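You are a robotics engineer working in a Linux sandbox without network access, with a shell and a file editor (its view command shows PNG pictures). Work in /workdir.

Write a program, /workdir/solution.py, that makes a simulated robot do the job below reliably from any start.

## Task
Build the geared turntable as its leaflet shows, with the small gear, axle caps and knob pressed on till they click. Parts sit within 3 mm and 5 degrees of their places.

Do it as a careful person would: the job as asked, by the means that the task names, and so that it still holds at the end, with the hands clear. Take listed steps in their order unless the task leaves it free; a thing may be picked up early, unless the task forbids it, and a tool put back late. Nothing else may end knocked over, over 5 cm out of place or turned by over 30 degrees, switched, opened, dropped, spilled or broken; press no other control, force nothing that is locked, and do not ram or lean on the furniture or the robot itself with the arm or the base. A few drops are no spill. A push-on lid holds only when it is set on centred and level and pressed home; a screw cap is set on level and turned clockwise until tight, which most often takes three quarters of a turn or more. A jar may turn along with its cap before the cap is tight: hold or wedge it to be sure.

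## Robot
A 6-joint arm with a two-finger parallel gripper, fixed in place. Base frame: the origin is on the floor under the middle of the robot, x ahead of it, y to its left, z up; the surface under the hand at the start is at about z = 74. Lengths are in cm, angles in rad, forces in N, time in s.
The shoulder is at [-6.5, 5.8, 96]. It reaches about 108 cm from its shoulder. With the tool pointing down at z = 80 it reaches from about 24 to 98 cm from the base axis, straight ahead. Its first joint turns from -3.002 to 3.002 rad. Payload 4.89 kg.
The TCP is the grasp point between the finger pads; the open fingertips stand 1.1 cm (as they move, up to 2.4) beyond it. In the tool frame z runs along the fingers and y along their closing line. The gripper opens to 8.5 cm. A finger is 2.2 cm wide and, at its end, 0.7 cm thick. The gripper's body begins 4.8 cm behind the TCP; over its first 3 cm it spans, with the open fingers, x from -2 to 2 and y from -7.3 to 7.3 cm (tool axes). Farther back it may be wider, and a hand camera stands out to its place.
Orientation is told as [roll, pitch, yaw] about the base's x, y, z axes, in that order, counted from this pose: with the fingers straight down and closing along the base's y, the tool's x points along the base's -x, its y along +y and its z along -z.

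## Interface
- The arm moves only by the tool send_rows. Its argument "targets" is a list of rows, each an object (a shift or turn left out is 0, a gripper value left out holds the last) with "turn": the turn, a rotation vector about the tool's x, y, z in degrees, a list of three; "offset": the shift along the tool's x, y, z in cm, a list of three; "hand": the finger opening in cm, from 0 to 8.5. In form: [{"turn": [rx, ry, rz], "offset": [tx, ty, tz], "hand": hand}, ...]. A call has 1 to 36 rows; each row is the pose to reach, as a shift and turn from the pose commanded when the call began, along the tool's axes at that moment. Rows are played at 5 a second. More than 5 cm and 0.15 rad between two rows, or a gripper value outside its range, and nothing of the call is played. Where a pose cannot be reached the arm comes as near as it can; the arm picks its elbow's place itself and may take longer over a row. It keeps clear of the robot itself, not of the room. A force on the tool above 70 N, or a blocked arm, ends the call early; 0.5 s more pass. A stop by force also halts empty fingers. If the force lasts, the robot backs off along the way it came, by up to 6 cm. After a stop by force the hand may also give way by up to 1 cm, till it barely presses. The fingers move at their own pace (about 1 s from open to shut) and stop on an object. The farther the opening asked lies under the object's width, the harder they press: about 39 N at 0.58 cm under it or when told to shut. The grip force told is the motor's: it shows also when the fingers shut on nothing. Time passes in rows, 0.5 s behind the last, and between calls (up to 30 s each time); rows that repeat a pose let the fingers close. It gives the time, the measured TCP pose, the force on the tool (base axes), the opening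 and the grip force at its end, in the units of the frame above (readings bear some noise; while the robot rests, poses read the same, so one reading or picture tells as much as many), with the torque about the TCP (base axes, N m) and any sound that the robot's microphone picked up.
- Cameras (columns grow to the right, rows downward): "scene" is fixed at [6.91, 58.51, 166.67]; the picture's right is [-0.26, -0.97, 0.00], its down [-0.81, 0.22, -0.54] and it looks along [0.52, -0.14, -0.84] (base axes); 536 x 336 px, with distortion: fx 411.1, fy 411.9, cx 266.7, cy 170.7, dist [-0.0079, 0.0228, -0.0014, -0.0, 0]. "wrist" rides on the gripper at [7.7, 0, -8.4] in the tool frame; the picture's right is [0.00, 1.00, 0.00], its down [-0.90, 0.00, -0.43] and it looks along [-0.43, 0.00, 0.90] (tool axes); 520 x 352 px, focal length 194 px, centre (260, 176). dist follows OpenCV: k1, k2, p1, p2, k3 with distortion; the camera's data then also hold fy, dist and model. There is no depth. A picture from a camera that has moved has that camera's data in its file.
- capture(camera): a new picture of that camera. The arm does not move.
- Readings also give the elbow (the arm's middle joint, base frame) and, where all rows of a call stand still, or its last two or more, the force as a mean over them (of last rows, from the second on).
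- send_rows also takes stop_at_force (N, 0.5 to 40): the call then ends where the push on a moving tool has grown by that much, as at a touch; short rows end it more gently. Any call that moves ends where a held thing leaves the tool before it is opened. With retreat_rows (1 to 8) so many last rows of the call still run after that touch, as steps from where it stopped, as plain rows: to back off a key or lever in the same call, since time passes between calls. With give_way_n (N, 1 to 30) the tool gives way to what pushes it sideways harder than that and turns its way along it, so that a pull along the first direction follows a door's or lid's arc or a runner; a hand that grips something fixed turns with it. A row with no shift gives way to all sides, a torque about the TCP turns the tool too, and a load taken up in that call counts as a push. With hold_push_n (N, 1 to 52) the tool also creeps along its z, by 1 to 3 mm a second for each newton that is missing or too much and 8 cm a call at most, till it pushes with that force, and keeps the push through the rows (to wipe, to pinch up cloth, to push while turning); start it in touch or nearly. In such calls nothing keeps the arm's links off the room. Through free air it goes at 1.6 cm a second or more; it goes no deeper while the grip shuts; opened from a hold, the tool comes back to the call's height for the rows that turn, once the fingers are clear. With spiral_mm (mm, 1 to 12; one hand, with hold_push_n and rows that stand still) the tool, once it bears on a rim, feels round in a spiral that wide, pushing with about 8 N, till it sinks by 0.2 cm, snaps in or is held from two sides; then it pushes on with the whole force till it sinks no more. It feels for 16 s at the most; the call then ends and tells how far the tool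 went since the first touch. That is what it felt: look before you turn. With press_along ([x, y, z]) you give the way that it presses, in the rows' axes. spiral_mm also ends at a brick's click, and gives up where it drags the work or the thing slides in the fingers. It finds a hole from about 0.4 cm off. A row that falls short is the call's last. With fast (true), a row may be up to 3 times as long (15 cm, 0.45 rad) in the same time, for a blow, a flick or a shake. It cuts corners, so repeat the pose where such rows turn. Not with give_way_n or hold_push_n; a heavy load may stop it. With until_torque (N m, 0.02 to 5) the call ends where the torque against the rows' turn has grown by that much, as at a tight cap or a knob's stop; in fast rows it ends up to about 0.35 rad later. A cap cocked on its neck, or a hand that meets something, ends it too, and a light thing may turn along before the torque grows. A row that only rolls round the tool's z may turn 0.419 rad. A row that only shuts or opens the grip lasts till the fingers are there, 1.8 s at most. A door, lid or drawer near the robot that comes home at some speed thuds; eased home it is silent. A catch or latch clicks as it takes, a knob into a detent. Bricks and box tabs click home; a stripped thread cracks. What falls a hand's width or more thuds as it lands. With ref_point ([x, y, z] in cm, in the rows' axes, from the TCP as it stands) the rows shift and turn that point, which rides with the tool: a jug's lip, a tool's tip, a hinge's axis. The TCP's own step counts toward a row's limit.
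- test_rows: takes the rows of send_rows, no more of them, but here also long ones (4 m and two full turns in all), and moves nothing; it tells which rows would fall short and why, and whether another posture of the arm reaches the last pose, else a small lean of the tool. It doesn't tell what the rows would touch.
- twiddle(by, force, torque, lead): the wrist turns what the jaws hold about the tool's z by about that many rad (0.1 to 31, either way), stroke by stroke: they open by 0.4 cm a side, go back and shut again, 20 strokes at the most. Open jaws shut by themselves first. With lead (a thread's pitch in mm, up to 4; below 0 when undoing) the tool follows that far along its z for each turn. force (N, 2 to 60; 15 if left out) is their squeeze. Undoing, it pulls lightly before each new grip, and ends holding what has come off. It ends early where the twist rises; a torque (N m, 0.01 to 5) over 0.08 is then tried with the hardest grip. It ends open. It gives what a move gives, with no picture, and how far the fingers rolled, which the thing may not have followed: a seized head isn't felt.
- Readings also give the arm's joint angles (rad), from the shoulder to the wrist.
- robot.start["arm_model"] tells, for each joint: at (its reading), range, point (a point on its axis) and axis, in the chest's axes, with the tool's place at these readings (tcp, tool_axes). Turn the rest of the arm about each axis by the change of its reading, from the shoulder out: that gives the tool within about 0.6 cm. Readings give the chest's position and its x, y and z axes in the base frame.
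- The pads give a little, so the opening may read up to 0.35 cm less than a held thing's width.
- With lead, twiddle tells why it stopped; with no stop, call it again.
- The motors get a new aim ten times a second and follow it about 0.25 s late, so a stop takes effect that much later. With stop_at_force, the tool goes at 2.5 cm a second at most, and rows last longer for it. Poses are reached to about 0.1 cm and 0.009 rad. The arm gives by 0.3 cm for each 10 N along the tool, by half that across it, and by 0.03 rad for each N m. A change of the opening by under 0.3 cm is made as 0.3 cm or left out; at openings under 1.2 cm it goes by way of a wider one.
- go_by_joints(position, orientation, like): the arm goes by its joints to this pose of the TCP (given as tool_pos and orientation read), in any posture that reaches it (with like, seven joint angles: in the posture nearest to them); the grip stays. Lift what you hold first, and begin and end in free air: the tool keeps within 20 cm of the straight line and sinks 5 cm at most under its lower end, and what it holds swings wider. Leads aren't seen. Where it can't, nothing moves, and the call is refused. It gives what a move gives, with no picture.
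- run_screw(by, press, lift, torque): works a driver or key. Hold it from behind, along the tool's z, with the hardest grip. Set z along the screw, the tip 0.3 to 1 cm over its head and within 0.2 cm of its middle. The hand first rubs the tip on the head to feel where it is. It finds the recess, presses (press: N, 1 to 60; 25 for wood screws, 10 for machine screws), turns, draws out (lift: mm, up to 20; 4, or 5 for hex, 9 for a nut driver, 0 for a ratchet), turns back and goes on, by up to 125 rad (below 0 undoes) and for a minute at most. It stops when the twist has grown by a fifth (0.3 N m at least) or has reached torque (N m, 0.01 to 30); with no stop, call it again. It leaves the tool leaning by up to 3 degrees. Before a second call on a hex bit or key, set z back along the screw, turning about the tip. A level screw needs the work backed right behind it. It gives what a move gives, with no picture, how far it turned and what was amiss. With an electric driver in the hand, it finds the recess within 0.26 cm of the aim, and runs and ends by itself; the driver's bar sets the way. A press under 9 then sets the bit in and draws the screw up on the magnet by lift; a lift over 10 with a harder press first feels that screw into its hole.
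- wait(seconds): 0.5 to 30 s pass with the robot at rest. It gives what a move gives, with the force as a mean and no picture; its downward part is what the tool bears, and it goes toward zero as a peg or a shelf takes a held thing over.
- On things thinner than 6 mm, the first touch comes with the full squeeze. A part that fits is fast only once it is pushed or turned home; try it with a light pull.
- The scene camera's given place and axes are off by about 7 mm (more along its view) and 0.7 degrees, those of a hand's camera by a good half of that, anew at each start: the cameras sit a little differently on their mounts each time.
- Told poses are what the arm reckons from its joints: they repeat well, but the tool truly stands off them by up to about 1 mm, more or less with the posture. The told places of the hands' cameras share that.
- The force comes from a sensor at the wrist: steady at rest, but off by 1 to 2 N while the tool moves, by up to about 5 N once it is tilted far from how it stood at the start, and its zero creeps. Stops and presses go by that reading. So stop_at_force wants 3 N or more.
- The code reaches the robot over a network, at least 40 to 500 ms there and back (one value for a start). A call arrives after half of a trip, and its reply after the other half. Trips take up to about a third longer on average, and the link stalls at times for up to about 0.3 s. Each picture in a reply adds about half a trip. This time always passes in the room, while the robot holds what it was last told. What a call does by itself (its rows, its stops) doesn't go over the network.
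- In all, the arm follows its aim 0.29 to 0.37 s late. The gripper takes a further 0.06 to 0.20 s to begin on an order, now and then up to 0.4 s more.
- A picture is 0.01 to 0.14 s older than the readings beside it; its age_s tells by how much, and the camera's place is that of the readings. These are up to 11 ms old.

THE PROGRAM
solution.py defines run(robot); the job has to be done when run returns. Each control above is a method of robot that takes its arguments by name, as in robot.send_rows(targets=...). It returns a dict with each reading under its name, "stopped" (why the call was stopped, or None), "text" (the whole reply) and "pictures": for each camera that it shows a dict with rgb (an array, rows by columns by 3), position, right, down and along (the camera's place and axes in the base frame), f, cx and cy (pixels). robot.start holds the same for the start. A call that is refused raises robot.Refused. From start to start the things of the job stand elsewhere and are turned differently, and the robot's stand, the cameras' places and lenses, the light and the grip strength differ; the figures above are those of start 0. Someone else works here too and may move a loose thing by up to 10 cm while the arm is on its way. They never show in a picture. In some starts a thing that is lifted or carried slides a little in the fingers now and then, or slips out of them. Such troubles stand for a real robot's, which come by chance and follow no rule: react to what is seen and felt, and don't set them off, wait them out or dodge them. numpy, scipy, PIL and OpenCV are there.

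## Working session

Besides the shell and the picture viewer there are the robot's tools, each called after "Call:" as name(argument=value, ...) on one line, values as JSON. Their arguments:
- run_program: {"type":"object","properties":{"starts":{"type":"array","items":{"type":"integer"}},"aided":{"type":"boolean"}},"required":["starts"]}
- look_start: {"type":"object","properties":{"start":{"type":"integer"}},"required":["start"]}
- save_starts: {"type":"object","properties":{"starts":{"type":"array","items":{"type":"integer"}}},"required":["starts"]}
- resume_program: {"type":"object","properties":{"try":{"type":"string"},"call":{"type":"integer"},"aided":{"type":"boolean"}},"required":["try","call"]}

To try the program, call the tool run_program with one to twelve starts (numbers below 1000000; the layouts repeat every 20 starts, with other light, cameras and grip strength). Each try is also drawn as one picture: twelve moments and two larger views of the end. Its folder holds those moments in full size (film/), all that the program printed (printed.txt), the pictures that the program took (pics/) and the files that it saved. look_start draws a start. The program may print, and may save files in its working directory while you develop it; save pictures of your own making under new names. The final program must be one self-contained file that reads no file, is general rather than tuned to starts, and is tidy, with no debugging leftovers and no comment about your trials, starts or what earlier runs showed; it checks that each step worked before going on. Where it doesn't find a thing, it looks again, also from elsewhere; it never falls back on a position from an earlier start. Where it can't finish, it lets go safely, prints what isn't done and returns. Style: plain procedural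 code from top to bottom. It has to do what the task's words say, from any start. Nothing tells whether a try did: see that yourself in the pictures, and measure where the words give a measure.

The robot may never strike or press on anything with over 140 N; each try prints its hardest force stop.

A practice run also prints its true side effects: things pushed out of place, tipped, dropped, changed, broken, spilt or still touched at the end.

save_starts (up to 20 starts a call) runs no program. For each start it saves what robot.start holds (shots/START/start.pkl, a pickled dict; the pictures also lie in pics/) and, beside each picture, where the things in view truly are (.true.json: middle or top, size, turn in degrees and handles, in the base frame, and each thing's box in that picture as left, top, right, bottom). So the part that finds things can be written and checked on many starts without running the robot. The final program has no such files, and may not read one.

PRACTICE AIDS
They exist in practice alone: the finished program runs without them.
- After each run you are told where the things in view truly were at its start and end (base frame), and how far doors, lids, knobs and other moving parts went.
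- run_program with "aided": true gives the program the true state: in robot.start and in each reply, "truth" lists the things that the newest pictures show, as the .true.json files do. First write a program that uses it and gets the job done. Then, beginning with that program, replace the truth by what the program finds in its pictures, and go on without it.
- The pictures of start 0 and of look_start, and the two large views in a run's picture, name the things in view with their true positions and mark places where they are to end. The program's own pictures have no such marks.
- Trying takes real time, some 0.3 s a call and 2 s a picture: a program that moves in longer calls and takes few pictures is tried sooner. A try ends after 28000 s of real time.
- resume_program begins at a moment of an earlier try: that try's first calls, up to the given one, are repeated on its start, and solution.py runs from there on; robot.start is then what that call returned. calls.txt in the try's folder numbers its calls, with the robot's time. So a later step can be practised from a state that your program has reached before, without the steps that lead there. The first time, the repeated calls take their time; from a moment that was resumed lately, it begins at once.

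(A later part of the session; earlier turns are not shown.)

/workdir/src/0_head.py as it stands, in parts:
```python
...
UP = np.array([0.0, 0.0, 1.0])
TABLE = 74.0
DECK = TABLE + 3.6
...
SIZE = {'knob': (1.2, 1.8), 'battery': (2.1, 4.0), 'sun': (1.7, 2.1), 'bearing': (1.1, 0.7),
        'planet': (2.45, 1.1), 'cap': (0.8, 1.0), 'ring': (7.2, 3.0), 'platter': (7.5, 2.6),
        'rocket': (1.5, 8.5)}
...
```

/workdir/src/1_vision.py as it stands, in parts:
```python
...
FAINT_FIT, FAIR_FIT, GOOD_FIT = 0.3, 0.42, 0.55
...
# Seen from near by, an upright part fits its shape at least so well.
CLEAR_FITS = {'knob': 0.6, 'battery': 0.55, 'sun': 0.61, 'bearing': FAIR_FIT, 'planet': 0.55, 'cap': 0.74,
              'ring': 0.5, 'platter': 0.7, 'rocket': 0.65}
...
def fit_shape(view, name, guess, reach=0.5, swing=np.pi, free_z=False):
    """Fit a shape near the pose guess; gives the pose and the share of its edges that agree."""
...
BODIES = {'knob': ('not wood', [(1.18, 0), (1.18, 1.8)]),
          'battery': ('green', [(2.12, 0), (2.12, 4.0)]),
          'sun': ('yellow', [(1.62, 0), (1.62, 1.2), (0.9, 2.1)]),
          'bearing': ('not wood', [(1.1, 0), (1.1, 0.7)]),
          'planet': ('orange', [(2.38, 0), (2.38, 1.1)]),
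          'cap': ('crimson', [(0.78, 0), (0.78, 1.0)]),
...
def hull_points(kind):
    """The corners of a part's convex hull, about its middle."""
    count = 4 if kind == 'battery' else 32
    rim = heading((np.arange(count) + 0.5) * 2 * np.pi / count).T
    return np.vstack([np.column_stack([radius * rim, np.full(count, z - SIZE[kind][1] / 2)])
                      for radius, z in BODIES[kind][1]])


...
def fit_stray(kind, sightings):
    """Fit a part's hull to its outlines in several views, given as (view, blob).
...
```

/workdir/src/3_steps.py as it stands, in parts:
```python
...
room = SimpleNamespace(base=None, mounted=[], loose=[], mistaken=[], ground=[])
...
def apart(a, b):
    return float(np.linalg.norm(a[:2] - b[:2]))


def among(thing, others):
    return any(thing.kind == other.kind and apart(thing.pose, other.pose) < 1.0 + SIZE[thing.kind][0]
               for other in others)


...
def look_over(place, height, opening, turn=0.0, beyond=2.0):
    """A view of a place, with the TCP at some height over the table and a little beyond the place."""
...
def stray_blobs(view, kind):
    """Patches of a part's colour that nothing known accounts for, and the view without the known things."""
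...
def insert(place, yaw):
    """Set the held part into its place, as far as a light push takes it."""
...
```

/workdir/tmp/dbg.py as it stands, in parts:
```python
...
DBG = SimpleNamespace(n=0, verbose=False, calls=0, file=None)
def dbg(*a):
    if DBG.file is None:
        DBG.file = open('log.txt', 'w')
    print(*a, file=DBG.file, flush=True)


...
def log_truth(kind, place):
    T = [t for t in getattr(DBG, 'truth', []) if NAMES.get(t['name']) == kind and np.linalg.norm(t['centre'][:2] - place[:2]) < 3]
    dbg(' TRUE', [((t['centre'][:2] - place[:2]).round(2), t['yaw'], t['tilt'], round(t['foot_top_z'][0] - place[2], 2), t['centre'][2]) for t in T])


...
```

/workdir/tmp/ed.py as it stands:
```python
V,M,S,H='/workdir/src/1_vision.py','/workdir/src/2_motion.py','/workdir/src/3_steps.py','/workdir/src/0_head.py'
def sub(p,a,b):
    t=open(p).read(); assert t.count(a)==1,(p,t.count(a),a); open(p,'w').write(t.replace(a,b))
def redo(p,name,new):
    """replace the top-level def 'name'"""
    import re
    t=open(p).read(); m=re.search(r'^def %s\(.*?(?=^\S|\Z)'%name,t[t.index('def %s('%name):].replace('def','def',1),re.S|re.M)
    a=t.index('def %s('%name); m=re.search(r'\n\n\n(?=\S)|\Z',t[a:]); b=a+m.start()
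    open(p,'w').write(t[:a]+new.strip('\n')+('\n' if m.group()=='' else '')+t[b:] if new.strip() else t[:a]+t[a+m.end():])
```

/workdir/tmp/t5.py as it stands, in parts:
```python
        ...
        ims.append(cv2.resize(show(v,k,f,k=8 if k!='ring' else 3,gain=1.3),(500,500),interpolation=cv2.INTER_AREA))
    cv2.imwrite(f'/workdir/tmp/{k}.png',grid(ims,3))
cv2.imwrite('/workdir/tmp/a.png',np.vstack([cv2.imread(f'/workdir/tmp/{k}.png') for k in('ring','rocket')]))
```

```bash
cd /workdir && sed -n 1,430p src/3_steps.py
```

```text
# ---------------------------------------------------------------------------------------------
# Keeping track of the base, of what is mounted on it and of the loose parts.
# ---------------------------------------------------------------------------------------------
SURVEY_HEIGHT = TABLE + 30.0
room = SimpleNamespace(base=None, mounted=[], loose=[], mistaken=[], ground=[])


def on_base(spot, height=0.0):
    """The pose of a place on the base."""
    return np.array([*(room.base[:2] + turned(spot, room.base[3])), DECK + height, room.base[3]])


def apart(a, b):
    return float(np.linalg.norm(a[:2] - b[:2]))


def among(thing, others):
    return any(thing.kind == other.kind and apart(thing.pose, other.pose) < 1.0 + SIZE[thing.kind][0]
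               for other in others)


def mounted_parts():
    return [(kind, on_base(spot, SEAT[kind])) for kind, spot in room.mounted]


def top_cover():
    """The uppermost disc that hides the deck, if any."""
    return next((kind for kind, _ in reversed(room.mounted) if kind in ('ring', 'platter')), None)


def obstacles():
    """Everything on the table as upright cylinders (x, y, radius, top)."""
    parts = mounted_parts() + [(thing.kind, thing.pose) for thing in room.loose]
    bodies = [(*pose[:2], SIZE[kind][0], pose[2] + SIZE[kind][1]) for kind, pose in parts]
    pins = [(*on_base(spot)[:2], 0.4, DECK + 2.0) for spot in (*AXLES, KNOB_SHAFT)]
    deck = [(*on_base((x, y))[:2], 1.1, DECK) for x in np.linspace(-7, 14, 22) for y in np.linspace(-7, 7, 15)]
    return np.array(bodies + pins + deck)


def held_pose():
    return np.append(arm.pos + arm.rot @ arm.held.offset, arm.yaw + arm.held.turn)


def held_outline():
    points = body_points(arm.held.kind, held_pose(), 0.1)
    if arm.held.kind == 'platter':
        points[:, 2] = np.minimum(points[:, 2], held_pose()[2] + 1.2)
    return points


def without(view, bodies):
    """A copy of the view in which some bodies, given as points, are masked out."""
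    view = SimpleNamespace(**{**vars(view), 'free': view.free.copy()})
    for points in bodies:
        paint(view.free, project(view, points), 0)
    return view


def scan(view):
    """Bring the list of loose parts up to date with a view."""
    view = without(view, [base_points(room.base, 0.4)] + [body_points(*part, 0.2) for part in mounted_parts()])
    found = [thing for thing in find_parts(view) if apart(thing.pose, room.base) < 70]
    for thing in room.loose:
        plain_to_see = (np.linalg.norm(thing.pose[:3] - view.origin) < 30
                        and in_sight(view, body_points(thing.kind, thing.pose, 2.0)).all())
        if not plain_to_see and not among(thing, found):
            found.append(thing)
    room.loose = [thing for thing in found if not among(thing, room.mistaken)]
    log_map()  #DBG


def survey(radius):
    """Look over the table along an arc around the robot; gives the views."""
    room.mistaken, views = [], []
    angles = azimuth(room.base) + np.linspace(-0.7, 0.8, 5)
    for angle in angles if azimuth(arm.pos) < angles.mean() else angles[::-1]:
        travel([*(SWIVEL + radius * heading(angle)), SURVEY_HEIGHT], angle, hand=0.0)
        views.append(look())
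        scan(views[-1])
    return views


def look_over(place, height, opening, turn=0.0, beyond=2.0):
    """A view of a place, with the TCP at some height over the table and a little beyond the place."""
    yaw = azimuth(place) + turn
    xy = place[:2] + beyond * heading(yaw)
    xy = SWIVEL + np.clip(apart(xy, SWIVEL), 33.0, UPRIGHT_REACH) * heading(azimuth(xy))
    travel([*xy, TABLE + height], yaw, hand=opening)
    return look()


def search_base():
    """Find the base in the scene camera's picture, or else by sweeping the hand over the table."""
    name = 'covered base' if top_cover() else 'base'
    pose, quality = find_base(make_view(arm.robot.capture(camera='scene')['pictures']['scene']), name)
    DBG.calls += 1  #DBG
    for angle in azimuth(arm.pos) + np.array([0, 0.6, -0.6, -1.2, 1.2]):
        if quality > 0.45:
            break
        travel([*(SWIVEL + 50 * heading(angle)), SURVEY_HEIGHT], angle)
        pose, quality = find_base(look(), name)
    if quality <= 0.45:
        raise Setback('the base is not to be seen')
    room.base = pose


def fit_deck(view, guess):
    """Fit the base in the view of a camera whose height is not known well."""
    best = (guess, 0.0)
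    for height in (0.0, 0.7, -0.7, 1.4, -1.4):
        fit = fit_shape(view, 'base', guess + [0, 0, height, 0], reach=3.0, swing=0.06, free_z=True)
        best = max(best, fit, key=lambda fit: fit[1])
        if best[1] > 0.8:
            break
    return best


def calibrate():
    """Look at the base from several sides to learn just how the wrist camera is mounted."""
    sightings = []
    for turn, back, height in ((0, 0, 28), (-1.7, 1, 23), (-1.2, 5, 12.5), (0.6, 1, 12.5), (1.7, 4, 16)):
        yaw = azimuth(room.base) - 0.2 + turn
        travel([*(room.base[:2] + back * heading(yaw)), TABLE + height], yaw, hand=2.0)
        view = look()
        pose, quality = fit_deck(view, room.base)
        dbg('CALVIEW', pose, quality)  #DBG
        if quality < GOOD_FIT:
            raise Setback('it is not where it was')
        sightings.append((view, trace_edges(view, SHAPES['base'], pose), pose))
        room.base = np.array([*pose[:2], DECK, pose[3]])
        if len(sightings) == 1:
            arm.mount, room.base, _ = calibrate_mount(sightings)
    mount, base, worst = calibrate_mount(sightings)
    dbg('CAL', mount, base, worst)  #DBG
    if worst > 0.5:
        raise Setback('the views of it disagree')
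    arm.mount, room.base = mount, base


# ---------------------------------------------------------------------------------------------
# Taking a part from the table.
# ---------------------------------------------------------------------------------------------
# The width between the pads, and the height of the fingertips over the part's foot.
GRIPS = {'knob': (2.4, 0.3), 'battery': (3.0, 1.9), 'sun': (3.3, 0.2), 'bearing': (2.2, 0.15),
         'planet': (4.85, 0.2), 'cap': (1.58, 0.15), 'ring': (0.85, 1.45), 'platter': (4.3, 1.25),
         'rocket': (2.5, 3.4)}
RING_WALL = 6.78
SPARE = 1.3
UPRIGHT_REACH = 85.0


def grasp_point(kind, pose, yaw, lean):
    """Where the TCP has to be to take a part; the ring is taken by its wall."""
    width, height = GRIPS[kind]
    xy = pose[:2] + (RING_WALL * heading(yaw + np.pi / 2) if kind == 'ring' else 0)
    return np.array([*xy, pose[2] + height + 1.1 * np.sin(lean)]) - tip_length(width) * tool_axes(yaw, lean)[:, 2]


def plan_grasp(thing):
    """The yaw and lean that keep the hand clear; it leans only to reach far."""
    kind, pose, others = thing.kind, thing.pose, obstacles()
    outward = azimuth(pose)
    yaws = outward + np.arange(-2.0, 2.01, 0.125)
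    period = SHAPES[kind].period
    if period:
        yaws += wrap(pose[3] + (period / 2 if kind == 'sun' else 0) - yaws, period)
    plans = []
    for yaw in yaws:
        for lean in (0.0, 0.15, 0.25, 0.35, 0.45, 0.55):
            pos = grasp_point(kind, pose, yaw, lean)
            if within_reach(pos + [0, 0, 10], yaw, lean):
                gap = clearance(pos, yaw, lean, GRIPS[kind][0] + SPARE, others)
                turn_cost = 0.15 if apart(pose, SWIVEL) < UPRIGHT_REACH or kind == 'ring' else 1.0
                cost = 3 * max(0, 1.0 - gap) + turn_cost * abs(yaw - outward) + 2 * lean + 0.5 * (lean > 0)
                plans.append((cost, yaw, lean))
                break
    if not plans:
        room.mistaken.append(thing)
        raise Setback('it is out of reach')
    return min(plans)[1:]


def seek(kind):
    """One of the listed parts of a kind, made sure of from above; None if there is none."""
    for _ in range(8):
        things = [thing for thing in room.loose if thing.kind == kind]
        if not things:
            break
        thing = max(things, key=lambda thing: min(thing.quality, 0.6) - 0.001 * apart(thing.pose, room.base))
        view = look_over(thing.pose, 13.7 + 0.5 * SIZE[kind][0], GRIPS[kind][0] + SPARE)
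        room.loose = [other for other in room.loose if other is not thing]
        scan(view)
        seen = any(other.kind == kind and apart(other.pose, thing.pose) < 1.5 for other in room.loose)
        pose, quality = fit_shape(view, kind, thing.pose, reach=1.5)
        dbg('SEEK', kind, thing.pose, pose, seen, quality)  #DBG
        if quality > FAINT_FIT:
            room.loose = [other for other in room.loose if apart(other.pose, pose) > SIZE[kind][0]]
            thing = SimpleNamespace(kind=kind, pose=pose, inspected=False)
            if plainly_upright(view, kind, pose, quality):
                return thing
            stray = stand_up(kind, pose[:3])
            if stray or seen:
                return stray or thing
            room.mistaken.append(thing)
    return None


def drag_out(kind, middle, half_height):
    """Draw a part that is hemmed in toward the open, with the shut fingertips on its top."""
    others, radius = obstacles(), SIZE[kind][0]
    in_the_way = others[others[:, 3] > middle[2] - half_height + 0.5]
    best = (np.inf,)
    for way in DIRECTIONS.T[::2]:
        tight = sum(max(0, radius + 1.5 - gaps_to(middle[:2] + step * way, in_the_way).min(initial=99)) ** 2
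                    for step in (0.7, 1.5, 3.0))
        for offset in (RING_WALL,) if kind == 'ring' else (0.0, 0.4, 0.8, 1.2):
            pos = np.array([*(middle[:2] + offset * way), middle[2] + half_height + tip_length(0)])
            for turn in (0.0, 0.4, -0.4, 0.8, -0.8, 1.2, -1.2, 1.6):
                yaw, cost = azimuth(middle) + turn, tight + 0.5 * offset + 0.1 * abs(turn)
                if cost < best[0] and within_reach(pos + 5 * UP, yaw, 0.0):
                    cost += 10 * max(0, 0.3 - clearance(pos - 0.3 * UP, yaw, 0.0, 0.0, others))
                    best = min(best, (cost, pos, yaw, way), key=lambda plan: plan[0])
    arm.lost_at = middle
    if len(best) == 1:
        raise Setback('it is out of reach')
    _, pos, yaw, way = best
    dbg('DRAG', kind, middle, pos, yaw, way, best[0], clearance(pos - 0.3 * UP, yaw, 0.0, 0.0, others))  #DBG
    travel([*pos[:2], max(CRUISE + 2.5, pos[2] + 3.0)], yaw, hand=0.0)
    move(pos + 1.5 * UP, stride=1.0, stop_at_force=6)
    shift_by(-(1.7 + half_height) * UP, stride=0.15, stop_at_force=3.5)
    dbg(' touched', arm.pos - pos, arm.reply['stopped'])  #DBG
    if arm.reply['stopped']:
        shift_by(-0.15 * UP)
        shift_by([*(3.0 * way), 0], stride=0.4, stop_at_force=15)
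        arm.lost_at = middle + [*(2.0 * way), 0]
    rise()


def take(thing):
    """Grip a part, measure how it sits between the fingers and lift it."""
    kind, (width, height) = thing.kind, GRIPS[thing.kind]
    yaw, lean = plan_grasp(thing)
    pos = grasp_point(kind, thing.pose, yaw, lean)
    dbg('TAKE', kind, thing.pose, 'yaw', yaw, 'lean', lean, 'gap', clearance(pos, yaw, lean, width + SPARE, obstacles()))  #DBG
    middle = thing.pose[:3] + UP * SIZE[kind][1] / 2
    if clearance(pos, yaw, lean, width + SPARE, obstacles()) < 0:
        drag_out(kind, middle, SIZE[kind][1] / 2)
        raise Setback('it was hemmed in')
    travel([*pos[:2], CRUISE + 2.5], yaw, lean, width + SPARE)
    move(pos + [0, 0, SIZE[kind][1] - height + 1.0], stride=1.0, stop_at_force=8)
    view = look()
    pose, quality = fit_shape(view, kind, thing.pose, reach=0.5, swing=0.1)
    dbg(' near', pose - thing.pose, quality)  #DBG
    fits = quality > FAINT_FIT if thing.inspected else plainly_upright(view, kind, pose, quality)
    if arm.reply['stopped'] or not fits:
        room.mistaken.append(thing)
        arm.lost_at = thing.pose[:3]
        raise Setback('it does not stand where it was seen')
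    pos = grasp_point(kind, pose, yaw, lean)
    move([*pos[:2], arm.pos[2]], yaw, lean)
    shift_by(pos - arm.pos, stride=0.5, stop_at_force=6)
    if arm.pos[2] > pos[2] + 0.3:
        drag_out(kind, middle, SIZE[kind][1] / 2)
        raise Setback('the fingers met something')
    set_hand(0)
    view = look()
    across = arm.rot[:2, 1]
    pose[:2] += across * np.dot(across, arm.pos[:2] - pos[:2])
    gripped, quality = fit_shape(view, kind, pose, reach=0.3, swing=0.1)
    dbg(' gripped', arm.rot.T @ (gripped - pose)[:3], (gripped - pose)[3], quality, 'w', arm.opening)  #DBG
    if abs(arm.opening - width) > 0.3 or quality < FAINT_FIT:
        set_hand(width + SPARE)
        arm.lost_at = pose[:3]
        raise Setback('the grip missed')
    if kind == 'ring':
        gripped[3] = ring_phase(view, gripped)
    arm.held = SimpleNamespace(kind=kind, width=arm.opening, sag=0.0, turn=gripped[3] - arm.yaw,
                               offset=arm.rot.T @ (gripped[:3] - arm.pos))
    room.ground.append(gripped[:2])
    rise()


def let_go():
    """Open the fingers a little and rise."""
    arm.held = None
    set_hand(arm.opening + 1.0)
    rise()


def free_place(lean):
    """A near place among the other things with room for the held part and the hand, and the yaw there."""
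    ground, others = cv2.convexHull(np.array(room.ground, np.float32)), obstacles()
    radius = max(SIZE[arm.held.kind][0], arm.held.sag)
    best = (np.inf, None, None)
    for xy in np.dstack(np.meshgrid(np.arange(-30, 100, 2.0), np.arange(-90, 90, 2.0))).reshape(-1, 2):
        if cv2.pointPolygonTest(ground, xy.tolist(), False) < 0 or not 35 < apart(xy, SWIVEL) < UPRIGHT_REACH:
            continue
        gap = gaps_to(xy, others).min() - radius
        place_cost = 0.02 * apart(xy, held_pose()) + 0.1 * max(0, 5.0 - gap) ** 2 + 20 * max(0, 1.0 - gap)
        for turn in np.array([0, 1, -1, 2, -2, 3, -3]) * (0.2 if lean < -0.5 else 0.5):
            yaw = azimuth(xy) + turn
            pos = np.array([*xy, TABLE + min(arm.held.sag, 1.0)]) - tool_axes(yaw, lean) @ arm.held.offset
            cost = place_cost + 0.15 * abs(turn)
            if cost < best[0] and within_reach(pos + [0, 0, 10], yaw, lean):
                wrist = pos - 25.0 * tool_axes(yaw, lean)[:, 2]
                outside = max(0, -cv2.pointPolygonTest(ground, wrist[:2].tolist(), True)) * (lean < -0.5)
                room_left = clearance(pos, yaw, lean, arm.opening + 1.0, others)
                cost += 2.0 - room_left + 20 * max(0, 0.5 - room_left) + 0.3 * outside
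                best = min(best, (cost, xy, yaw), key=lambda plan: plan[0])
    if best[1] is None:
        raise Setback('there is no room to set it down')
    dbg(' place cost', best[0])  #DBG
    return best[1:]


def put_down(lean):
    """Set the held part down on the table with the tool at this lean."""
    xy, yaw = free_place(lean)
    kind, sag = arm.held.kind, arm.held.sag
    dbg('PUT DOWN', kind, xy, yaw, lean)  #DBG
    rise()
    carry_to([*xy, CRUISE + sag], yaw, max(lean, 0.0))
    if lean < 0:
        carry_to([*xy, CRUISE + sag], yaw, lean)
    carry_to([*xy, TABLE + sag + 2.0], yaw, lean, stride=1.0, stop_at_force=6)
    if not arm.reply['stopped']:
        shift_by([0, 0, -sag - 2.5], stride=0.2, stop_at_force=4)
    if not sag:
        room.loose.append(SimpleNamespace(kind=kind, pose=np.array([*xy, TABLE, held_pose()[3]]), quality=1.0))
    else:
        arm.lost_at = np.array([*xy, TABLE])
    let_go()


def carry_to(point, yaw, lean=0.0, **options):
    """Bring the held part to a point."""
    move(np.array(point) - tool_axes(yaw, lean) @ arm.held.offset, yaw, lean, **options)


# ---------------------------------------------------------------------------------------------
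# Standing up a part that has fallen.
# ---------------------------------------------------------------------------------------------
LEAN_RANGE = (-1.15, 0.5)


def stray_blobs(view, kind):
    """Patches of a part's colour that nothing known accounts for, and the view without the known things."""
    by_colour = BODIES[kind][0] != 'not wood'
    known = [(thing.kind, thing.pose) for thing in room.loose if thing.quality > GOOD_FIT] + mounted_parts()
    bodies = [body_points(*part, 0.15) for part in known if part[0] == kind or not by_colour]
    view = without(view, bodies + ([] if by_colour else [base_points(room.base, 0.3)]))
    blobs = find_blobs(view, kind)
    return [blob for blob in blobs if apart(blob.place, room.base) < 70 and apart(blob.place, SWIVEL) < 99], view


def search_deck(view, kind):
    """The pose of a dark part that stands flat on the dark deck, found by its edges; or None."""
    view = without(view, [body_points(*part, 0.1) for part in mounted_parts()])
    guesses = [on_base((x, y)) for x in np.arange(-6.5, 14, 2.9) for y in np.arange(-6.5, 7, 2.6)]
    fits = [fit_shape(view, kind, guess, reach=1.6) for guess in guesses]
    pins = [on_base(spot) for spot in (*AXLES, MIDDLE, KNOB_SHAFT, BAY)]
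    fits = [fit for fit in fits if min(apart(fit[0], pin) for pin in pins) > 1.2]
    pose, quality = max(fits, key=lambda fit: fit[1], default=(None, 0.0))
    dbg('DECK SEARCH', kind, pose, quality)  #DBG
    return pose if quality > 0.5 else None


def inspect(kind, place):
    """Look at a stray from three sides; gives its middle, its axes and the views, or None if it is none."""
    sightings = []
    for turn in (0.0, -1.5, 1.5):
        blobs, view = stray_blobs(look_over(place, 12.2 + 0.8 * max(SIZE[kind]), 6.0, turn, -2.5), kind)
        blobs = [blob for blob in blobs if apart(blob.place, place) < 5 + SIZE[kind][0]]
        if blobs:
            sightings.append((view, min(blobs, key=lambda blob: apart(blob.place, place))))
            place = sightings[0][1].place
        elif not sightings:
            return None
    if len(sightings) < 2:
        return None
    middle, rotation, error = fit_stray(kind, sightings)
    dbg('STRAY', kind, middle, rotation.as_matrix()[:, 2], error, len(sightings))  #DBG
    log_truth(kind, middle)  #DBG
    axes = rotation.as_matrix()
    lowest = middle[2] + (hull_points(kind) @ axes[2]).min()
    if error > (1.2 if BODIES[kind][0] == 'not wood' else 1.7) or not TABLE - 0.7 < lowest < DECK + 8:
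        return None
    if np.hypot(*axes[:2, 2]) * SIZE[kind][0] < 0.45 and abs(axes[2, 2]) > 0.8:
        way = np.sign(axes[2, 2])
        axes = Rotation.from_euler('z', np.arctan2(axes[1, 0], axes[0, 0])).as_matrix() * [1, way, way]
    return middle, axes, [view for view, _ in sightings]


def plan_righting(kind, middle, axes):
    """How to grip a stray across its axis, and the lean at which to set it down.

    One that is upside down is first laid on its side.
    """
    width, top, others = GRIPS[kind][0], axes[:, 2], obstacles()
    floor = max(TABLE, middle[2] + (hull_points(kind) @ axes[2]).min())
    plans = []
    for yaw in azimuth(middle) - 0.2 + np.arange(-2.9, 2.91, 0.05):
        across = np.append(heading(yaw + np.pi / 2), 0.0) @ axes
        askew = np.sort(np.abs(across[:2]))[0] + abs(across[2]) if kind == 'battery' else abs(across[2])
        tilt = (np.arctan2(-top[:2] @ heading(yaw), top[2]) + 0.6) % (2 * np.pi) - 0.6
        turn = tilt if tilt < 2.4 else tilt - np.pi / 2
        for lean in (0.0, 0.25, LEAN_RANGE[1]):
            tips = np.array([*middle[:2], max(middle[2] - 0.6, floor + 0.15 + 1.1 * np.sin(lean))])
            tips[:2] += RING_WALL * heading(yaw + np.pi / 2) * (kind == 'ring')
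            pos = tips - tip_length(width) * tool_axes(yaw, lean)[:, 2]
            if askew < 0.4 and within_reach(pos + [0, 0, 10], yaw, lean):
                release = np.clip(lean - turn, *LEAN_RANGE)
                cost = (4 * askew + 2 * abs(lean - turn - release) + 0.3 * lean + 0.05 * abs(yaw - azimuth(middle))
                        + 5 * max(0, 0.6 - clearance(pos, yaw, lean, width + SPARE, others)))
                plans.append((cost, pos, yaw, lean, release))
    if not plans:
        raise Setback('it has fallen out of reach')
    return min(plans, key=lambda plan: plan[0])[1:]


def right(kind, middle, axes):
    """Grip a stray, turn it toward upright and set it on the table; gives where its top then points.

    One that is hemmed in is only drawn toward the open.
    """
    width, half_height = GRIPS[kind][0], (hull_points(kind) @ axes[2]).max()
    pos, yaw, lean, release = plan_righting(kind, middle, axes)
    gap = clearance(pos, yaw, lean, width + SPARE, obstacles())
```

```bash
cd /workdir && sed -n 431,840p src/3_steps.py
```

```text
    dbg('RIGHT', kind, pos, yaw, lean, release, gap)  #DBG
    arm.lost_at = middle
    if gap > -0.1:
        travel([*pos[:2], max(CRUISE + 2.5, pos[2] + half_height + 3.5)], yaw, hand=width + SPARE)
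        move(arm.pos, yaw, lean)
        move(pos + (half_height + 2.0) * UP, yaw, lean, stride=1.0, stop_at_force=6)
        if not arm.reply['stopped']:
            shift_by(pos - arm.pos, stride=0.3, stop_at_force=4)
    if gap <= -0.1 or arm.pos[2] > pos[2] + half_height:
        drag_out(kind, middle, half_height)
        return axes[:, 2]
    if arm.reply['stopped']:
        shift_by(0.2 * UP)
    set_hand(0)
    dbg(' gripped stray', arm.pos - pos, arm.opening)  #DBG
    if not 0.5 * width < arm.opening < width + 1.0:
        let_go()
        raise Setback('the grip missed')
    arm.held = SimpleNamespace(kind=kind, width=arm.opening, sag=np.hypot(SIZE[kind][0], SIZE[kind][1] / 2),
                               turn=0.0, offset=arm.rot.T @ (middle - arm.pos))
    top = arm.rot.T @ axes[:, 2]
    put_down(release)
    top = arm.rot @ top
    move(arm.pos, arm.yaw, 0.0)
    return top


def stand_up(kind, place):
    """Turn a stray until it stands upright on the table; gives it, or None if there is none.

    Where its two ends look alike, one is taken for the top until its face shows otherwise.
    """
    top = UP
    for _ in range(8):
        found = inspect(kind, place)
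        if found is None:
            return None
        middle, axes, views = found
        room.loose = [thing for thing in room.loose if apart(thing.pose, middle) > 1.0 + 0.5 * max(SIZE[kind])]
        flat = abs(axes[2, 2]) > 0.8 and middle[2] < TABLE + SIZE[kind][1] / 2 + 0.7
        pose, quality = fit_shape(views[0], kind, [*middle[:2], TABLE, 0.0])
        if kind in ('sun', 'rocket'):
            top = axes[:, 2]
        elif kind == 'battery':
            top = 0.1 * top + axes[:, 2] * battery_top(views, middle, axes[:, 2])
        elif flat or kind in ('ring', 'platter'):
            top = -UP if upturned(views[0], kind, pose) else UP
        if axes[:, 2] @ top < 0:
            axes = axes * [1, -1, -1]
        dbg(' flat', flat, pose, quality, axes[:, 2])  #DBG
        if flat and axes[2, 2] > 0 and quality > FAINT_FIT:
            return SimpleNamespace(kind=kind, pose=pose, inspected=True)
        top = right(kind, middle, axes)
        place = arm.lost_at
    raise Setback('it will not stand upright')


def retrieve(kind, views, near):
    """Stand up a stray that some views show, trying the nearest patches first; None if there is none."""
    places = [blob.place for view in views for blob in stray_blobs(view, kind)[0]]
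    for _ in range(5):
        if not places:
            break
        place = min(places, key=lambda place: apart(place, near))
        places = [other for other in places if apart(other, place) > 3.0]
        thing = stand_up(kind, place)
        if thing:
            return thing
    return None


def find_lost(kind, near):
    """Look for a part that got away, around where that happened and on the base.

    Gives None if it isn't there, or if it stands upright and so has joined the listed parts.
    """
    view, known = look_over(near, 22.0, 0.0), list(room.loose)
    scan(view)
    if any(new.kind == kind and new.quality > CLEAR_FITS[kind] and not among(new, known) for new in room.loose):
        return None
    views = [view]
    for turn in (0.0, 1.7) if apart(near, room.base) < 30 else ():
        views.append(look_over(on_base((3.5, 0.0)), 17.0 + 0.5 * SIZE[kind][1], 0.0, turn))
        sight_base(views[-1])
        pose = search_deck(views[-1], kind) if kind in ('knob', 'bearing') else None
        if pose is not None:
            right(kind, pose[:3] + UP * SIZE[kind][1] / 2, np.eye(3))
            if arm.lost_at[2] > DECK:
                raise Setback('it was hemmed in')
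            return stand_up(kind, arm.lost_at)
    return retrieve(kind, views, near)


def locate(kind):
    """An upright part of a kind on the table: the one that got away, a listed one, or any that a search finds."""
    thing = seek(kind) if arm.lost_at is None else find_lost(kind, arm.lost_at)
    arm.lost_at = None
    thing = thing or seek(kind)
    for radius in (50, 68, 38):
        if not thing:
            views = survey(radius)
            thing = seek(kind) or retrieve(kind, views, room.base)
    thing = thing or find_lost(kind, room.base)
    arm.lost_at = None
    if not thing:
        raise Setback('none is to be found')
    return thing


def fetch(kind):
    """Take a part with the tool upright; one that needs a leaning tool is first stood nearer."""
    take(locate(kind))
    if arm.lean > 0.07:
        put_down(arm.lean)
        take(locate(kind))
    if arm.lean > 0.07:
        raise Setback('it cannot be taken from above')


# ---------------------------------------------------------------------------------------------
# Mounting a part.
# ---------------------------------------------------------------------------------------------
# Heights of a part's foot over the deck: where it first meets its place, and where it is home.
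MEET = {'knob': 1.4, 'battery': 0.0, 'sun': 1.4, 'bearing': 1.95, 'planet': 1.3, 'cap': 1.95,
        'ring': 1.25, 'platter': 3.0, 'rocket': 5.0}
SEAT = {'knob': 0.1, 'battery': -1.6, 'sun': 0.1, 'bearing': 0.1, 'planet': 0.1, 'cap': 1.3,
        'ring': 0.0, 'platter': 2.4, 'rocket': 3.5}
PRESS_FITS = ('knob', 'sun', 'bearing', 'cap')


def sight_base(view):
    """Measure anew where the base is, by its deck or else by the disc that covers the deck.

    Tells whether it was near its old place; if not, it is searched for in the whole view.
    """
    cover = top_cover()
    bodies = [body_points(*part, 0.1) for part in mounted_parts() if part[0] not in ('ring', 'platter')]
    view = without(view, bodies if cover != 'platter' else [])
    if cover:
        pose, quality = fit_shape(view, cover, on_base(MIDDLE, SEAT[cover]), reach=1.0)
    else:
        pose, quality = fit_shape(view, 'base', room.base, reach=0.7, swing=0.03, free_z=True)
    dbg(' base', pose - room.base, quality)  #DBG
    near = quality > (FAIR_FIT if cover else GOOD_FIT)
    if not near:
        pose, quality = find_base(view, 'covered base' if cover else 'base')
        dbg(' base found', pose, quality)  #DBG
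    if near or quality > GOOD_FIT:
        room.base = np.array([*pose[:2], DECK, pose[3]])
    return near


def check_grip(view):
    """Make sure that the held part has not slid between the fingers."""
    expected = held_pose()
    pose, quality = fit_shape(view, arm.held.kind, expected, reach=0.4, swing=0.1)
    dbg(' in hand', arm.rot.T @ (pose - expected)[:3], (pose - expected)[3], quality)  #DBG
    if quality < FAINT_FIT or apart(pose, expected) > 0.13:
        raise Setback('it slid between the fingers')
    arm.held.turn += pose[3] - expected[3]


def mounting_yaw(spot, direction=None, period=None):
    """A yaw that keeps the hand clear; it also turns the held part to a direction, if one is given."""
    kind = arm.held.kind
    place = on_base(spot, SEAT[kind])
    yaws = azimuth(place) + np.arange(-2.0, 2.01, 0.125)
    if period:
        yaws += wrap(direction - arm.held.turn - yaws, period)
    others = obstacles()
    others = others[np.linalg.norm(others[:, :2] - place[:2], axis=1) > 0.1]

    def cost(yaw):
        pos = place[:3] - tool_axes(yaw) @ arm.held.offset
        gap = clearance(pos, yaw, 0.0, arm.opening + 1.0, others)
        return 3 * max(0, 1.0 - gap) + 0.15 * abs(yaw - azimuth(place))

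    return min(yaws, key=cost)


def hover(spot, yaw):
    """Hold the part near its place and measure the base; gives the view."""
    kind = arm.held.kind
    first = (6.5, 7.0) if kind == 'platter' else (4.0, 0.0)
    for beyond, height in (first, first, (9.0, 16.0), first):
        carry_to([*(on_base(spot)[:2] + beyond * heading(yaw)), CRUISE + height], yaw)
        view = look()
        check_grip(view)
        view = without(view, [] if kind == 'ring' else [held_outline()])
        if sight_base(view) and (beyond, height) == first:
            return view
    raise Setback('the base is not to be seen')


def tooth_direction(view, kind, spot):
    pose, quality = fit_shape(view, kind, on_base(spot, SEAT[kind]), reach=0.2)
    dbg(' teeth', kind, pose - on_base(spot), quality)  #DBG
    return pose[3], quality


def required_turn(view, spot):
    """The direction in which the held part has to point, and after which turn that repeats."""
    if arm.held.kind == 'battery':
        return room.base[3], np.pi / 2
    if arm.held.kind == 'planet':
        sun, _ = tooth_direction(view, 'sun', MIDDLE)
        outward = room.base[3] + np.arctan2(spot[1], spot[0])
        return outward + np.pi + (SUN_TEETH * (outward - sun) - np.pi) / PLANET_TEETH, 2 * np.pi / PLANET_TEETH
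    if arm.held.kind == 'ring':
        total = 0
        for axle, angle in zip(AXLES, AXLE_ANGLES):
            planet, quality = tooth_direction(view, 'planet', axle)
            outward = room.base[3] + angle
            total += quality ** 2 * np.exp(1j * (RING_TEETH * outward - PLANET_TEETH * (outward - planet) + np.pi))
            dbg('  ring wants', np.degrees(wrap(RING_TEETH * outward - PLANET_TEETH * (outward - planet) + np.pi) / 48))  #DBG
        return np.angle(total) / RING_TEETH, 2 * np.pi / RING_TEETH
    return None, None


def height_over_seat():
    return held_pose()[2] - DECK - SEAT[arm.held.kind]


def lower():
    """Lower the held part until it bears."""
    shift_by([0, 0, -height_over_seat() - 0.25], stride=0.15, stop_at_force=4)
    dbg(' LOWERED', height_over_seat(), arm.reply.get('heard'))  #DBG


def feel_round():
    send([{}] * 3, hold_push_n=10, spiral_mm=3)
    dbg(' SPIRAL', height_over_seat(), arm.reply['stopped'], arm.reply.get('heard'))  #DBG


def twist(teeth):
    """Turn the held gear to and fro about its own axis under a light push, so that it meshes."""
    swing = np.degrees(np.pi / teeth)
    rows = [{'turn': [0, 0, share * swing]} for share in (0.3, 0.6, 0.9, 0.6, 0.3, 0, -0.3, -0.6, -0.9, -0.6, -0.3, 0, 0)]
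    send(rows, hold_push_n=4, ref_point=arm.held.offset.tolist())
    dbg(' TWIST', height_over_seat(), arm.reply['stopped'], arm.reply.get('heard'))  #DBG


def insert(place, yaw):
    """Set the held part into its place, as far as a light push takes it."""
    kind, arm.clicked = arm.held.kind, False
    carry_to([*place[:2], DECK + max(MEET[kind] + 0.6, 2.8)], yaw, stride=1.5)
    dbg(' aligned', held_pose() - place)  #DBG
    lower()
    if kind in PRESS_FITS:
        if height_over_seat() > 0.15:
            feel_round()
            if not arm.reply['stopped']:
                raise Setback('it does not find its pin')
        return
    for _ in range(2):
        if height_over_seat() > 0.2:
            feel_round()
        if height_over_seat() > 0.2 and kind in ('planet', 'ring'):
            twist(PLANET_TEETH if kind == 'planet' else RING_TEETH)
    if height_over_seat() > 0.2:
        raise Setback('it does not go in')


def press_home(kind, foot):
    """Press a part that sits on its pin home with the fingertips, in rising steps of force."""
    top = DECK + SEAT[kind] + SIZE[kind][1]
    opening = 1.2 if kind == 'bearing' else 0.0
    move([*foot[:2], foot[2] + SIZE[kind][1] + 0.9 + tip_length(opening)], stride=1.0)
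    set_hand(opening)
    shift_by([0, 0, top + tip_length(opening) - 0.4 - arm.pos[2]], stride=0.2, stop_at_force=4)
    dbg(' ON TOP', arm.pos[2] - tip_length(opening) - top, arm.reply['stopped'])  #DBG
    home = False
    for force in (15, 24, 33, 42, 52):
        if home or arm.pos[2] - tip_length(opening) < top - 0.3:
            break
        send([{}] * 8, hold_push_n=force, give_way_n=2)
        over = arm.pos[2] - tip_length(opening) - top
        dbg(' PRESS', force, over, arm.reply.get('heard'))  #DBG
        home = -0.3 < over < 0.15 and (arm.clicked or kind == 'bearing' or force == 52)
    rise()
    if not home:
        arm.lost_at = foot[:3]
        raise Setback('it does not go home')


def look_at_place(kind, spot, turn):
    """A slanting view of a place on the base, which is measured anew."""
    yaw = arm.yaw + turn * np.sign(azimuth(room.base) - arm.yaw)
    height = max(arm.pos[2], CRUISE + 2.5, DECK + SEAT[kind] + SIZE[kind][1] + 4.0)
    travel([*(on_base(spot)[:2] + 4.0 * heading(yaw)), height], yaw)
    view = look()
    if kind not in ('ring', 'platter'):
        sight_base(view)
    return view


def pose_on_pin(kind, spot):
    """The pose of a part that sits somewhere on its pin, or None."""
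    view = look_at_place(kind, spot, 0.0)
    places = [on_base(spot, height) for height in np.linspace(SEAT[kind], MEET[kind], 5)]
    pose, quality = max((fit_shape(view, kind, place, reach=0.15) for place in places), key=lambda fit: fit[1])
    dbg(' ON PIN?', pose - places[0], quality)  #DBG
    if quality < GOOD_FIT or apart(pose, places[0]) > 0.3 or upturned(view, kind, pose):
        return None
    return on_base(spot, MEET[kind])


def check_mounted(kind, spot):
    """Make sure that a part sits in its place, looking from another side if need be."""
    large = kind in ('ring', 'platter')
    for turn in (0.0, 1.3, 1.3):
        view = look_at_place(kind, spot, turn)
        place = on_base(spot, SEAT[kind])
        pose, quality = fit_shape(view, kind, place, reach=0.6)
        dbg(' CHECK', kind, pose - place, quality)  #DBG
        log_truth(kind, place)  #DBG
        if quality > (FAINT_FIT if large else 0.48) and apart(pose, place) < (0.8 if large else 0.35):
            room.mounted.append((kind, spot))
            return
    arm.lost_at = place[:3]
    raise Setback('it is not seen in its place')


def set_in(kind, spot):
    """Fetch a part, set it into its place and let go; gives its pose."""
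    fetch(kind)
    view = hover(spot, mounting_yaw(spot))
    place = on_base(spot, SEAT[kind])
    yaw = mounting_yaw(spot, *required_turn(view, spot))
    if abs(yaw - arm.yaw) > 0.3:
        carry_to([*place[:2], CRUISE], yaw)
    insert(place, yaw)
    pose, arm.held = held_pose(), None
    set_hand(arm.opening + 1.0)
    return pose


def mount(kind, spot):
    foot = None
    if kind in PRESS_FITS and arm.lost_at is not None and apart(arm.lost_at, on_base(spot)) < 3.0:
        foot = pose_on_pin(kind, spot)
    if foot is None:
        foot = set_in(kind, spot)
    if kind in PRESS_FITS:
        press_home(kind, foot)
    check_mounted(kind, spot)
    arm.lost_at = None


# ---------------------------------------------------------------------------------------------
# The job.
# ---------------------------------------------------------------------------------------------
STEPS = ([('knob', KNOB_SHAFT), ('battery', BAY), ('sun', MIDDLE)]
         + [(kind, axle) for kind in ('bearing', 'planet', 'cap') for axle in AXLES]
         + [('ring', MIDDLE), ('platter', MIDDLE), ('rocket', MIDDLE)])


def free_hand():
    """Stand whatever is held on the table, rise and look what has changed."""
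    for _ in range(3):
        try:
            if arm.held:
                put_down(arm.lean)
            move([*arm.pos[:2], max(arm.pos[2], CRUISE + 7.0)], stride=2.0)
            if room.base is not None and arm.lost_at is None:
                scan(look())
            return
        except (Setback, arm.robot.Refused) as reason:
            print(f'Freeing the hand: {reason}')


def attempt(what, tries, step, *arguments):
    """Try a step a few times; tells whether it worked."""
    for _ in range(tries):
        try:
            step(*arguments)
            return True
        except (Setback, arm.robot.Refused) as reason:
            print(f'{what}: {reason}')
            dbg('SETBACK', what, reason)  #DBG
            free_hand()
    return False


def get_bearings():
    search_base()
    calibrate()
    survey(50)
    room.ground += [*base_points(room.base)[:, :2], *(thing.pose[:2] for thing in room.loose if thing.quality > 0.7)]


def run(robot):
    arm.robot = robot
    note(robot.start)
    room.ground = [arm.pos[:2]]
    if not attempt('base', 5, get_bearings):
        print('Not done: the base was not found, nothing is built.')
        return
    for number, (kind, spot) in enumerate(STEPS):
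        if not attempt(kind, 14, mount, kind, spot):
            print('Not done:', ', '.join(kind for kind, _ in STEPS[number:]))
            return
    shift_by([0, 0, 8.0])
    print('The turntable is built.')
```

```bash
cd /workdir && cp -r src tmp/src_v3 && cat > tmp/e1.py <<'EOF'
import sys; sys.path.insert(0,'/workdir/tmp')
from ed import *
sub(V,"'bearing': FAIR_FIT, 'planet'","'bearing': 0.46, 'planet'")
redo(S,'inspect','''
def inspect(kind, place):
    """Look at a stray from three sides; gives its middle, its axes and the views, or None if it is none."""
    sightings = []
    for turn in (0.0, -1.5, 1.5):
        blobs, view = stray_blobs(look_over(place, 12.2 + 0.8 * max(SIZE[kind]), 6.0, turn, -2.5), kind)
        blobs = [blob for blob in blobs if apart(blob.place, place) < 5 + SIZE[kind][0]]
        if blobs:
            sightings.append((view, min(blobs, key=lambda blob: apart(blob.place, place))))
            place = sightings[0][1].place
        elif not sightings:
            return None
    if len(sightings) < 2:
        return None
    views = [view for view, _ in sightings]
    middle, axes, error = fit_stray(kind, sightings)
    dbg('STRAY', kind, middle, axes[:, 2], error, len(sightings))  #DBG
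    log_truth(kind, middle)  #DBG
    lowest = middle[2] + (hull_points(kind) @ axes[2]).min()
    if error > (1.2 if BODIES[kind][0] == 'not wood' else 1.7) or not TABLE - 0.7 < lowest < DECK + 8:
        return None
    if kind == 'cap':
        level = min(TABLE, DECK, key=lambda level: abs(level - lowest))
        fits = [fit_shape(view, kind, [*middle[:2], level, 0.0]) for view in views]
        if min(quality for _, quality in fits) > CLEAR_FITS[kind]:
            middle, axes = fits[0][0][:3] + UP * SIZE[kind][1] / 2, np.eye(3)
    if np.hypot(*axes[:2, 2]) * SIZE[kind][0] < 0.45 and abs(axes[2, 2]) > 0.8:
        way = np.sign(axes[2, 2])
        axes = Rotation.from_euler('z', np.arctan2(axes[1, 0], axes[0, 0])).as_matrix() * [1, way, way]
    return middle, axes, views
''')
sub(S,"""    room.loose = [thing for thing in found if not among(thing, room.mistaken)]""",
"""    room.loose = [thing for thing in found
                  if thing.quality > CLEAR_FITS[thing.kind] + 0.1 or not among(thing, room.mistaken)]""")
sub(S,"""    room.mistaken, views = [], []
""","""    views = []
""")
EOF
python tmp/e1.py; grep -n "mistaken" src/*.py; cat tmp/stats.py | head -40
```

```text
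src/3_steps.py:7:room = SimpleNamespace(base=None, mounted=[], loose=[], mistaken=[], ground=[])
src/3_steps.py:71:                  if thing.quality > CLEAR_FITS[thing.kind] + 0.1 or not among(thing, room.mistaken)]
src/3_steps.py:181:        room.mistaken.append(thing)
src/3_steps.py:207:            room.mistaken.append(thing)
src/3_steps.py:259:        room.mistaken.append(thing)
import sys,re,glob,numpy as np
from collections import defaultdict
np.set_printoptions(precision=2,suppress=True,linewidth=200)
D=defaultdict(list)
num=lambda s:[float(x) for x in re.findall(r'-?\d+\.?\d*(?:e-?\d+)?',s.replace('float64',''))]
for f in sum([glob.glob(f'/workdir/runs/{a}*/log.txt') for a in sys.argv[1:]],[]):
    kind=None
    for l in open(f):
        w=l.split()
        if not w: continue
        if w[0]=='SEEK': last=l
        if w[0]=='TAKE':
            kind=w[1]; m=re.search(r'([\d.]+)$',last.strip())
            if m: D[kind,'seek q'].append(float(m.group(1)))
        n=num(l)
        if w[0]=='near': D[kind,'near q'].append(n[-1])
        if w[0]=='gripped': D[kind,'grip q'].append(n[4]); D[kind,'width'].append(n[5])
        if w[0]=='in': D[kind,'hand q'].append(n[-1]); D[kind,'hand d'].append(np.hypot(n[0],n[1]))
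        if w[0]=='LOWERED': D[kind,'lowered'].append(n[0])
        if w[0]=='SPIRAL': D[kind,'spiral'].append(n[0])
        if w[0]=='PRESS' and 'snap' in l: D[kind,'snapF'].append(n[0]); D[kind,'snapz'].append(n[1])
        if w[0]=='CHECK': D[kind,'check q'].append(n[4]); D[kind,'check d'].append(np.hypot(n[0],n[1]))
        if w[0]=='base' and w[1]!='found': D[kind,'base q'].append(n[-1])
for k in 'knob battery sun bearing planet cap ring platter rocket'.split():
    print(k,len(D[k,'near q']),' | '.join(f"{s} {np.percentile(v,[0,50,100])}" for (kk,s),v in D.items() if kk==k and v))
```

```bash
cd /workdir && ls runs | tr '\n' ' '; python tmp/stats.py 015 016 018 019; grep -h SEEK runs/018*/log.txt runs/019*/log.txt | awk '{print $2, $(NF-1), substr($NF,1,4)}' | sort | awk '$3<0.6' | uniq -c | tr '\n' ';'
```

```text
002_start1 003_start0 004_start0 005_start0 006_start0 007_start1 007_start11 007_start13 007_start17 007_start2 007_start3 007_start4 007_start7 008_start2 009_start2 010_start2 011_start6 012_start6 013_start6 014_start1 014_start6 015_start0 015_start3 015_start4 015_start5 015_start6 015_start7 016_start1 016_start10 016_start11 016_start12 016_start13 016_start2 016_start8 016_start9 017_start8 018_start14 018_start15 018_start16 018_start17 018_start18 018_start19 019_start14 019_start15 019_start17 019_start18 019_start19 019_start4       1 battery True 0.28;      1 battery True 0.36;      1 battery True 0.37;      1 battery True 0.38;      1 battery True 0.41;      1 battery True 0.45;      2 bearing False 0.0;      4 bearing False 0.12;      1 bearing False 0.15;      1 bearing False 0.18;      3 bearing False 0.2;      1 bearing False 0.21;      4 bearing False 0.22;      3 bearing False 0.23;      2 bearing False 0.25;      3 bearing False 0.26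;      4 bearing False 0.27;      3 bearing False 0.28;      7 bearing False 0.3;      3 bearing False 0.31;      2 bearing False 0.32;      2 bearing False 0.33;      4 bearing False 0.35;      4 bearing False 0.36;      1 bearing False 0.37;      4 bearing False 0.38;      1 bearing False 0.4;      2 bearing False 0.41;      1 bearing False 0.42;      1 bearing False 0.43;      1 bearing True 0.25;      1 bearing True 0.26;      1 bearing True 0.28;      2 bearing True 0.31;      1 bearing True 0.32;      3 bearing True 0.35;      2 bearing True 0.36;      1 bearing True 0.37;      1 bearing True 0.38;      2 bearing True 0.4;      2 bearing True 0.42;      1 bearing True 0.47;      1 bearing True 0.53;      1 bearing True 0.56;      2 bearing True 0.57;      1 cap False 0.37;      1 cap False 0.39;      1 cap False 0.41;      1 cap False 0.45;      2 cap False 0.47;      4 cap False 0.5;      1 cap False 0.52;      1 cap False 0.56;      1 knob False 0.0;      1 knob False 0.05;      1 knob False 0.06;      1 knob False 0.09;      3 knob False 0.11;      5 knob False 0.12;     11 knob False 0.13;      7 knob False 0.15;      7 knob False 0.16;      9 knob False 0.18;      8 knob False 0.19;      8 knob False 0.20;      2 knob False 0.21;      8 knob False 0.22;      3 knob False 0.23;      1 knob False 0.24;      3 knob False 0.25;      4 knob False 0.26;      1 knob False 0.27;      1 knob False 0.28;      6 knob False 0.29;      3 knob False 0.30;      3 knob False 0.31;      3 knob False 0.32;      3 knob False 0.33;      2 knob False 0.34;      1 knob False 0.36;      1 knob False 0.37;      1 knob True 0.18;      1 knob True 0.22;      1 knob True 0.25;      2 knob True 0.31;      3 knob True 0.33;      1 knob True 0.36;      1 knob True 0.37;      1 knob True 0.43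;      1 knob True 0.45;Traceback (most recent call last):
  File "/workdir/tmp/stats.py", line 17, in <module>
    if w[0]=='gripped': D[kind,'grip q'].append(n[4]); D[kind,'width'].append(n[5])
                                                ~^^^
IndexError: list index out of range
```

```bash
cd /workdir && sed -i "s/if w\[0\]=='gripped':/if w[0]=='gripped' and w[1]!='stray':/" tmp/stats.py && python tmp/stats.py 015 016 018 019
```

```text
knob 43 near q [0.22 0.97 1.  ] | grip q [0.57 0.94 1.  ] | width [2.31 2.36 2.41] | hand q [0.75 0.93 1.  ] | hand d [0.01 0.02 0.04] | base q [0.87 0.98 1.  ] | lowered [0.15 1.11 1.22] | spiral [0.   0.16 0.21] | check q [0.71 0.85 0.9 ] | check d [0.   0.03 0.06] | snapF [15. 24. 33.] | snapz [-0.03  0.03  0.12] | seek q [0.32 0.96 1.  ]
battery 52 near q [0.29 0.86 1.  ] | grip q [0.26 0.78 0.98] | width [2.99 3.   3.01] | hand q [0.23 0.73 0.95] | hand d [0.01 0.04 0.47] | base q [0.87 0.99 1.  ] | lowered [-0.01  0.02  1.53] | spiral [0.   0.02 0.42] | check q [0.76 0.89 1.  ] | check d [0.02 0.04 0.09] | seek q [0.36 0.74 0.96]
sun 31 near q [0.69 0.78 0.82] | grip q [0.64 0.74 0.82] | width [3.31 3.32 3.33] | hand q [0.5  0.73 0.83] | hand d [0.01 0.03 0.21] | base q [0.92 0.98 1.  ] | lowered [0.06 1.15 1.24] | spiral [0.09 0.13 0.16] | snapF [15.  28.5 42. ] | snapz [-0.12 -0.06  0.01] | check q [0.68 0.76 0.83] | check d [0.   0.01 0.02] | seek q [0.64 0.69 0.79]
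bearing 86 near q [0.1  0.89 1.  ] | grip q [0.42 0.9  1.  ] | width [2.11 2.17 2.21] | hand q [0.46 0.92 1.  ] | hand d [0.   0.02 0.06] | base q [0.91 0.99 1.  ] | lowered [1.76 1.81 1.92] | spiral [1.52 1.7  1.8 ] | check q [0.53 0.79 0.88] | check d [0.   0.02 0.04] | seek q [0.31 0.74 1.  ]
planet 77 near q [0.59 0.89 0.93] | grip q [0.57 0.88 0.93] | width [4.83 4.84 4.85] | hand q [0.33 0.84 0.92] | hand d [0.   0.02 0.51] | base q [0.91 0.99 1.  ] | lowered [-0.    0.03  1.21] | spiral [-0.09  0.02  0.13] | check q [0.6  0.68 0.73] | check d [0.01 0.03 0.09] | seek q [0.61 0.74 0.82]
cap 78 near q [0. 1. 1.] | grip q [0.39 0.91 1.  ] | width [1.05 1.57 1.61] | hand q [0.41 0.91 1.  ] | hand d [0.   0.02 0.09] | base q [0.92 0.98 1.  ] | lowered [0.06 0.5  0.73] | snapF [15. 24. 33.] | snapz [-0.15 -0.08  0.01] | check q [0.5  0.81 0.96] | check d [0.   0.01 0.04] | spiral [-0.03  0.11  0.71] | seek q [0.56 0.98 1.  ]
ring 24 near q [0.13 0.79 0.86] | grip q [0.68 0.8  0.9 ] | width [0.8  0.87 0.89] | hand q [0.59 0.74 0.86] | hand d [0.01 0.03 0.06] | base q [0.62 0.85 0.9 ] | lowered [-0.01  0.03  0.12] | check q [0.45 0.59 0.66] | check d [0.02 0.09 0.17] | seek q [0.7  0.77 0.89]
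platter 23 near q [0. 1. 1.] | grip q [0.97 1.   1.  ] | width [4.24 4.35 4.4 ] | hand q [0.84 0.98 1.  ] | hand d [0.   0.01 0.02] | base q [0.   0.87 1.  ] | lowered [-0.03  0.01  0.3 ] | check q [0.98 0.99 1.  ] | check d [0.01 0.07 0.54] | spiral [-0.13 -0.13 -0.13] | seek q [0.96 0.98 1.  ]
rocket 23 near q [0.88 0.93 1.  ] | grip q [0.89 0.94 1.  ] | width [2.35 2.41 2.45] | hand q [0.47 0.66 1.  ] | hand d [0.02 0.05 0.1 ] | base q [0.   0.99 1.  ] | lowered [-0.29  0.    0.03] | check q [0.61 0.77 0.89] | check d [0.01 0.05 0.37] | seek q [0.88 0.97 1.  ]
```

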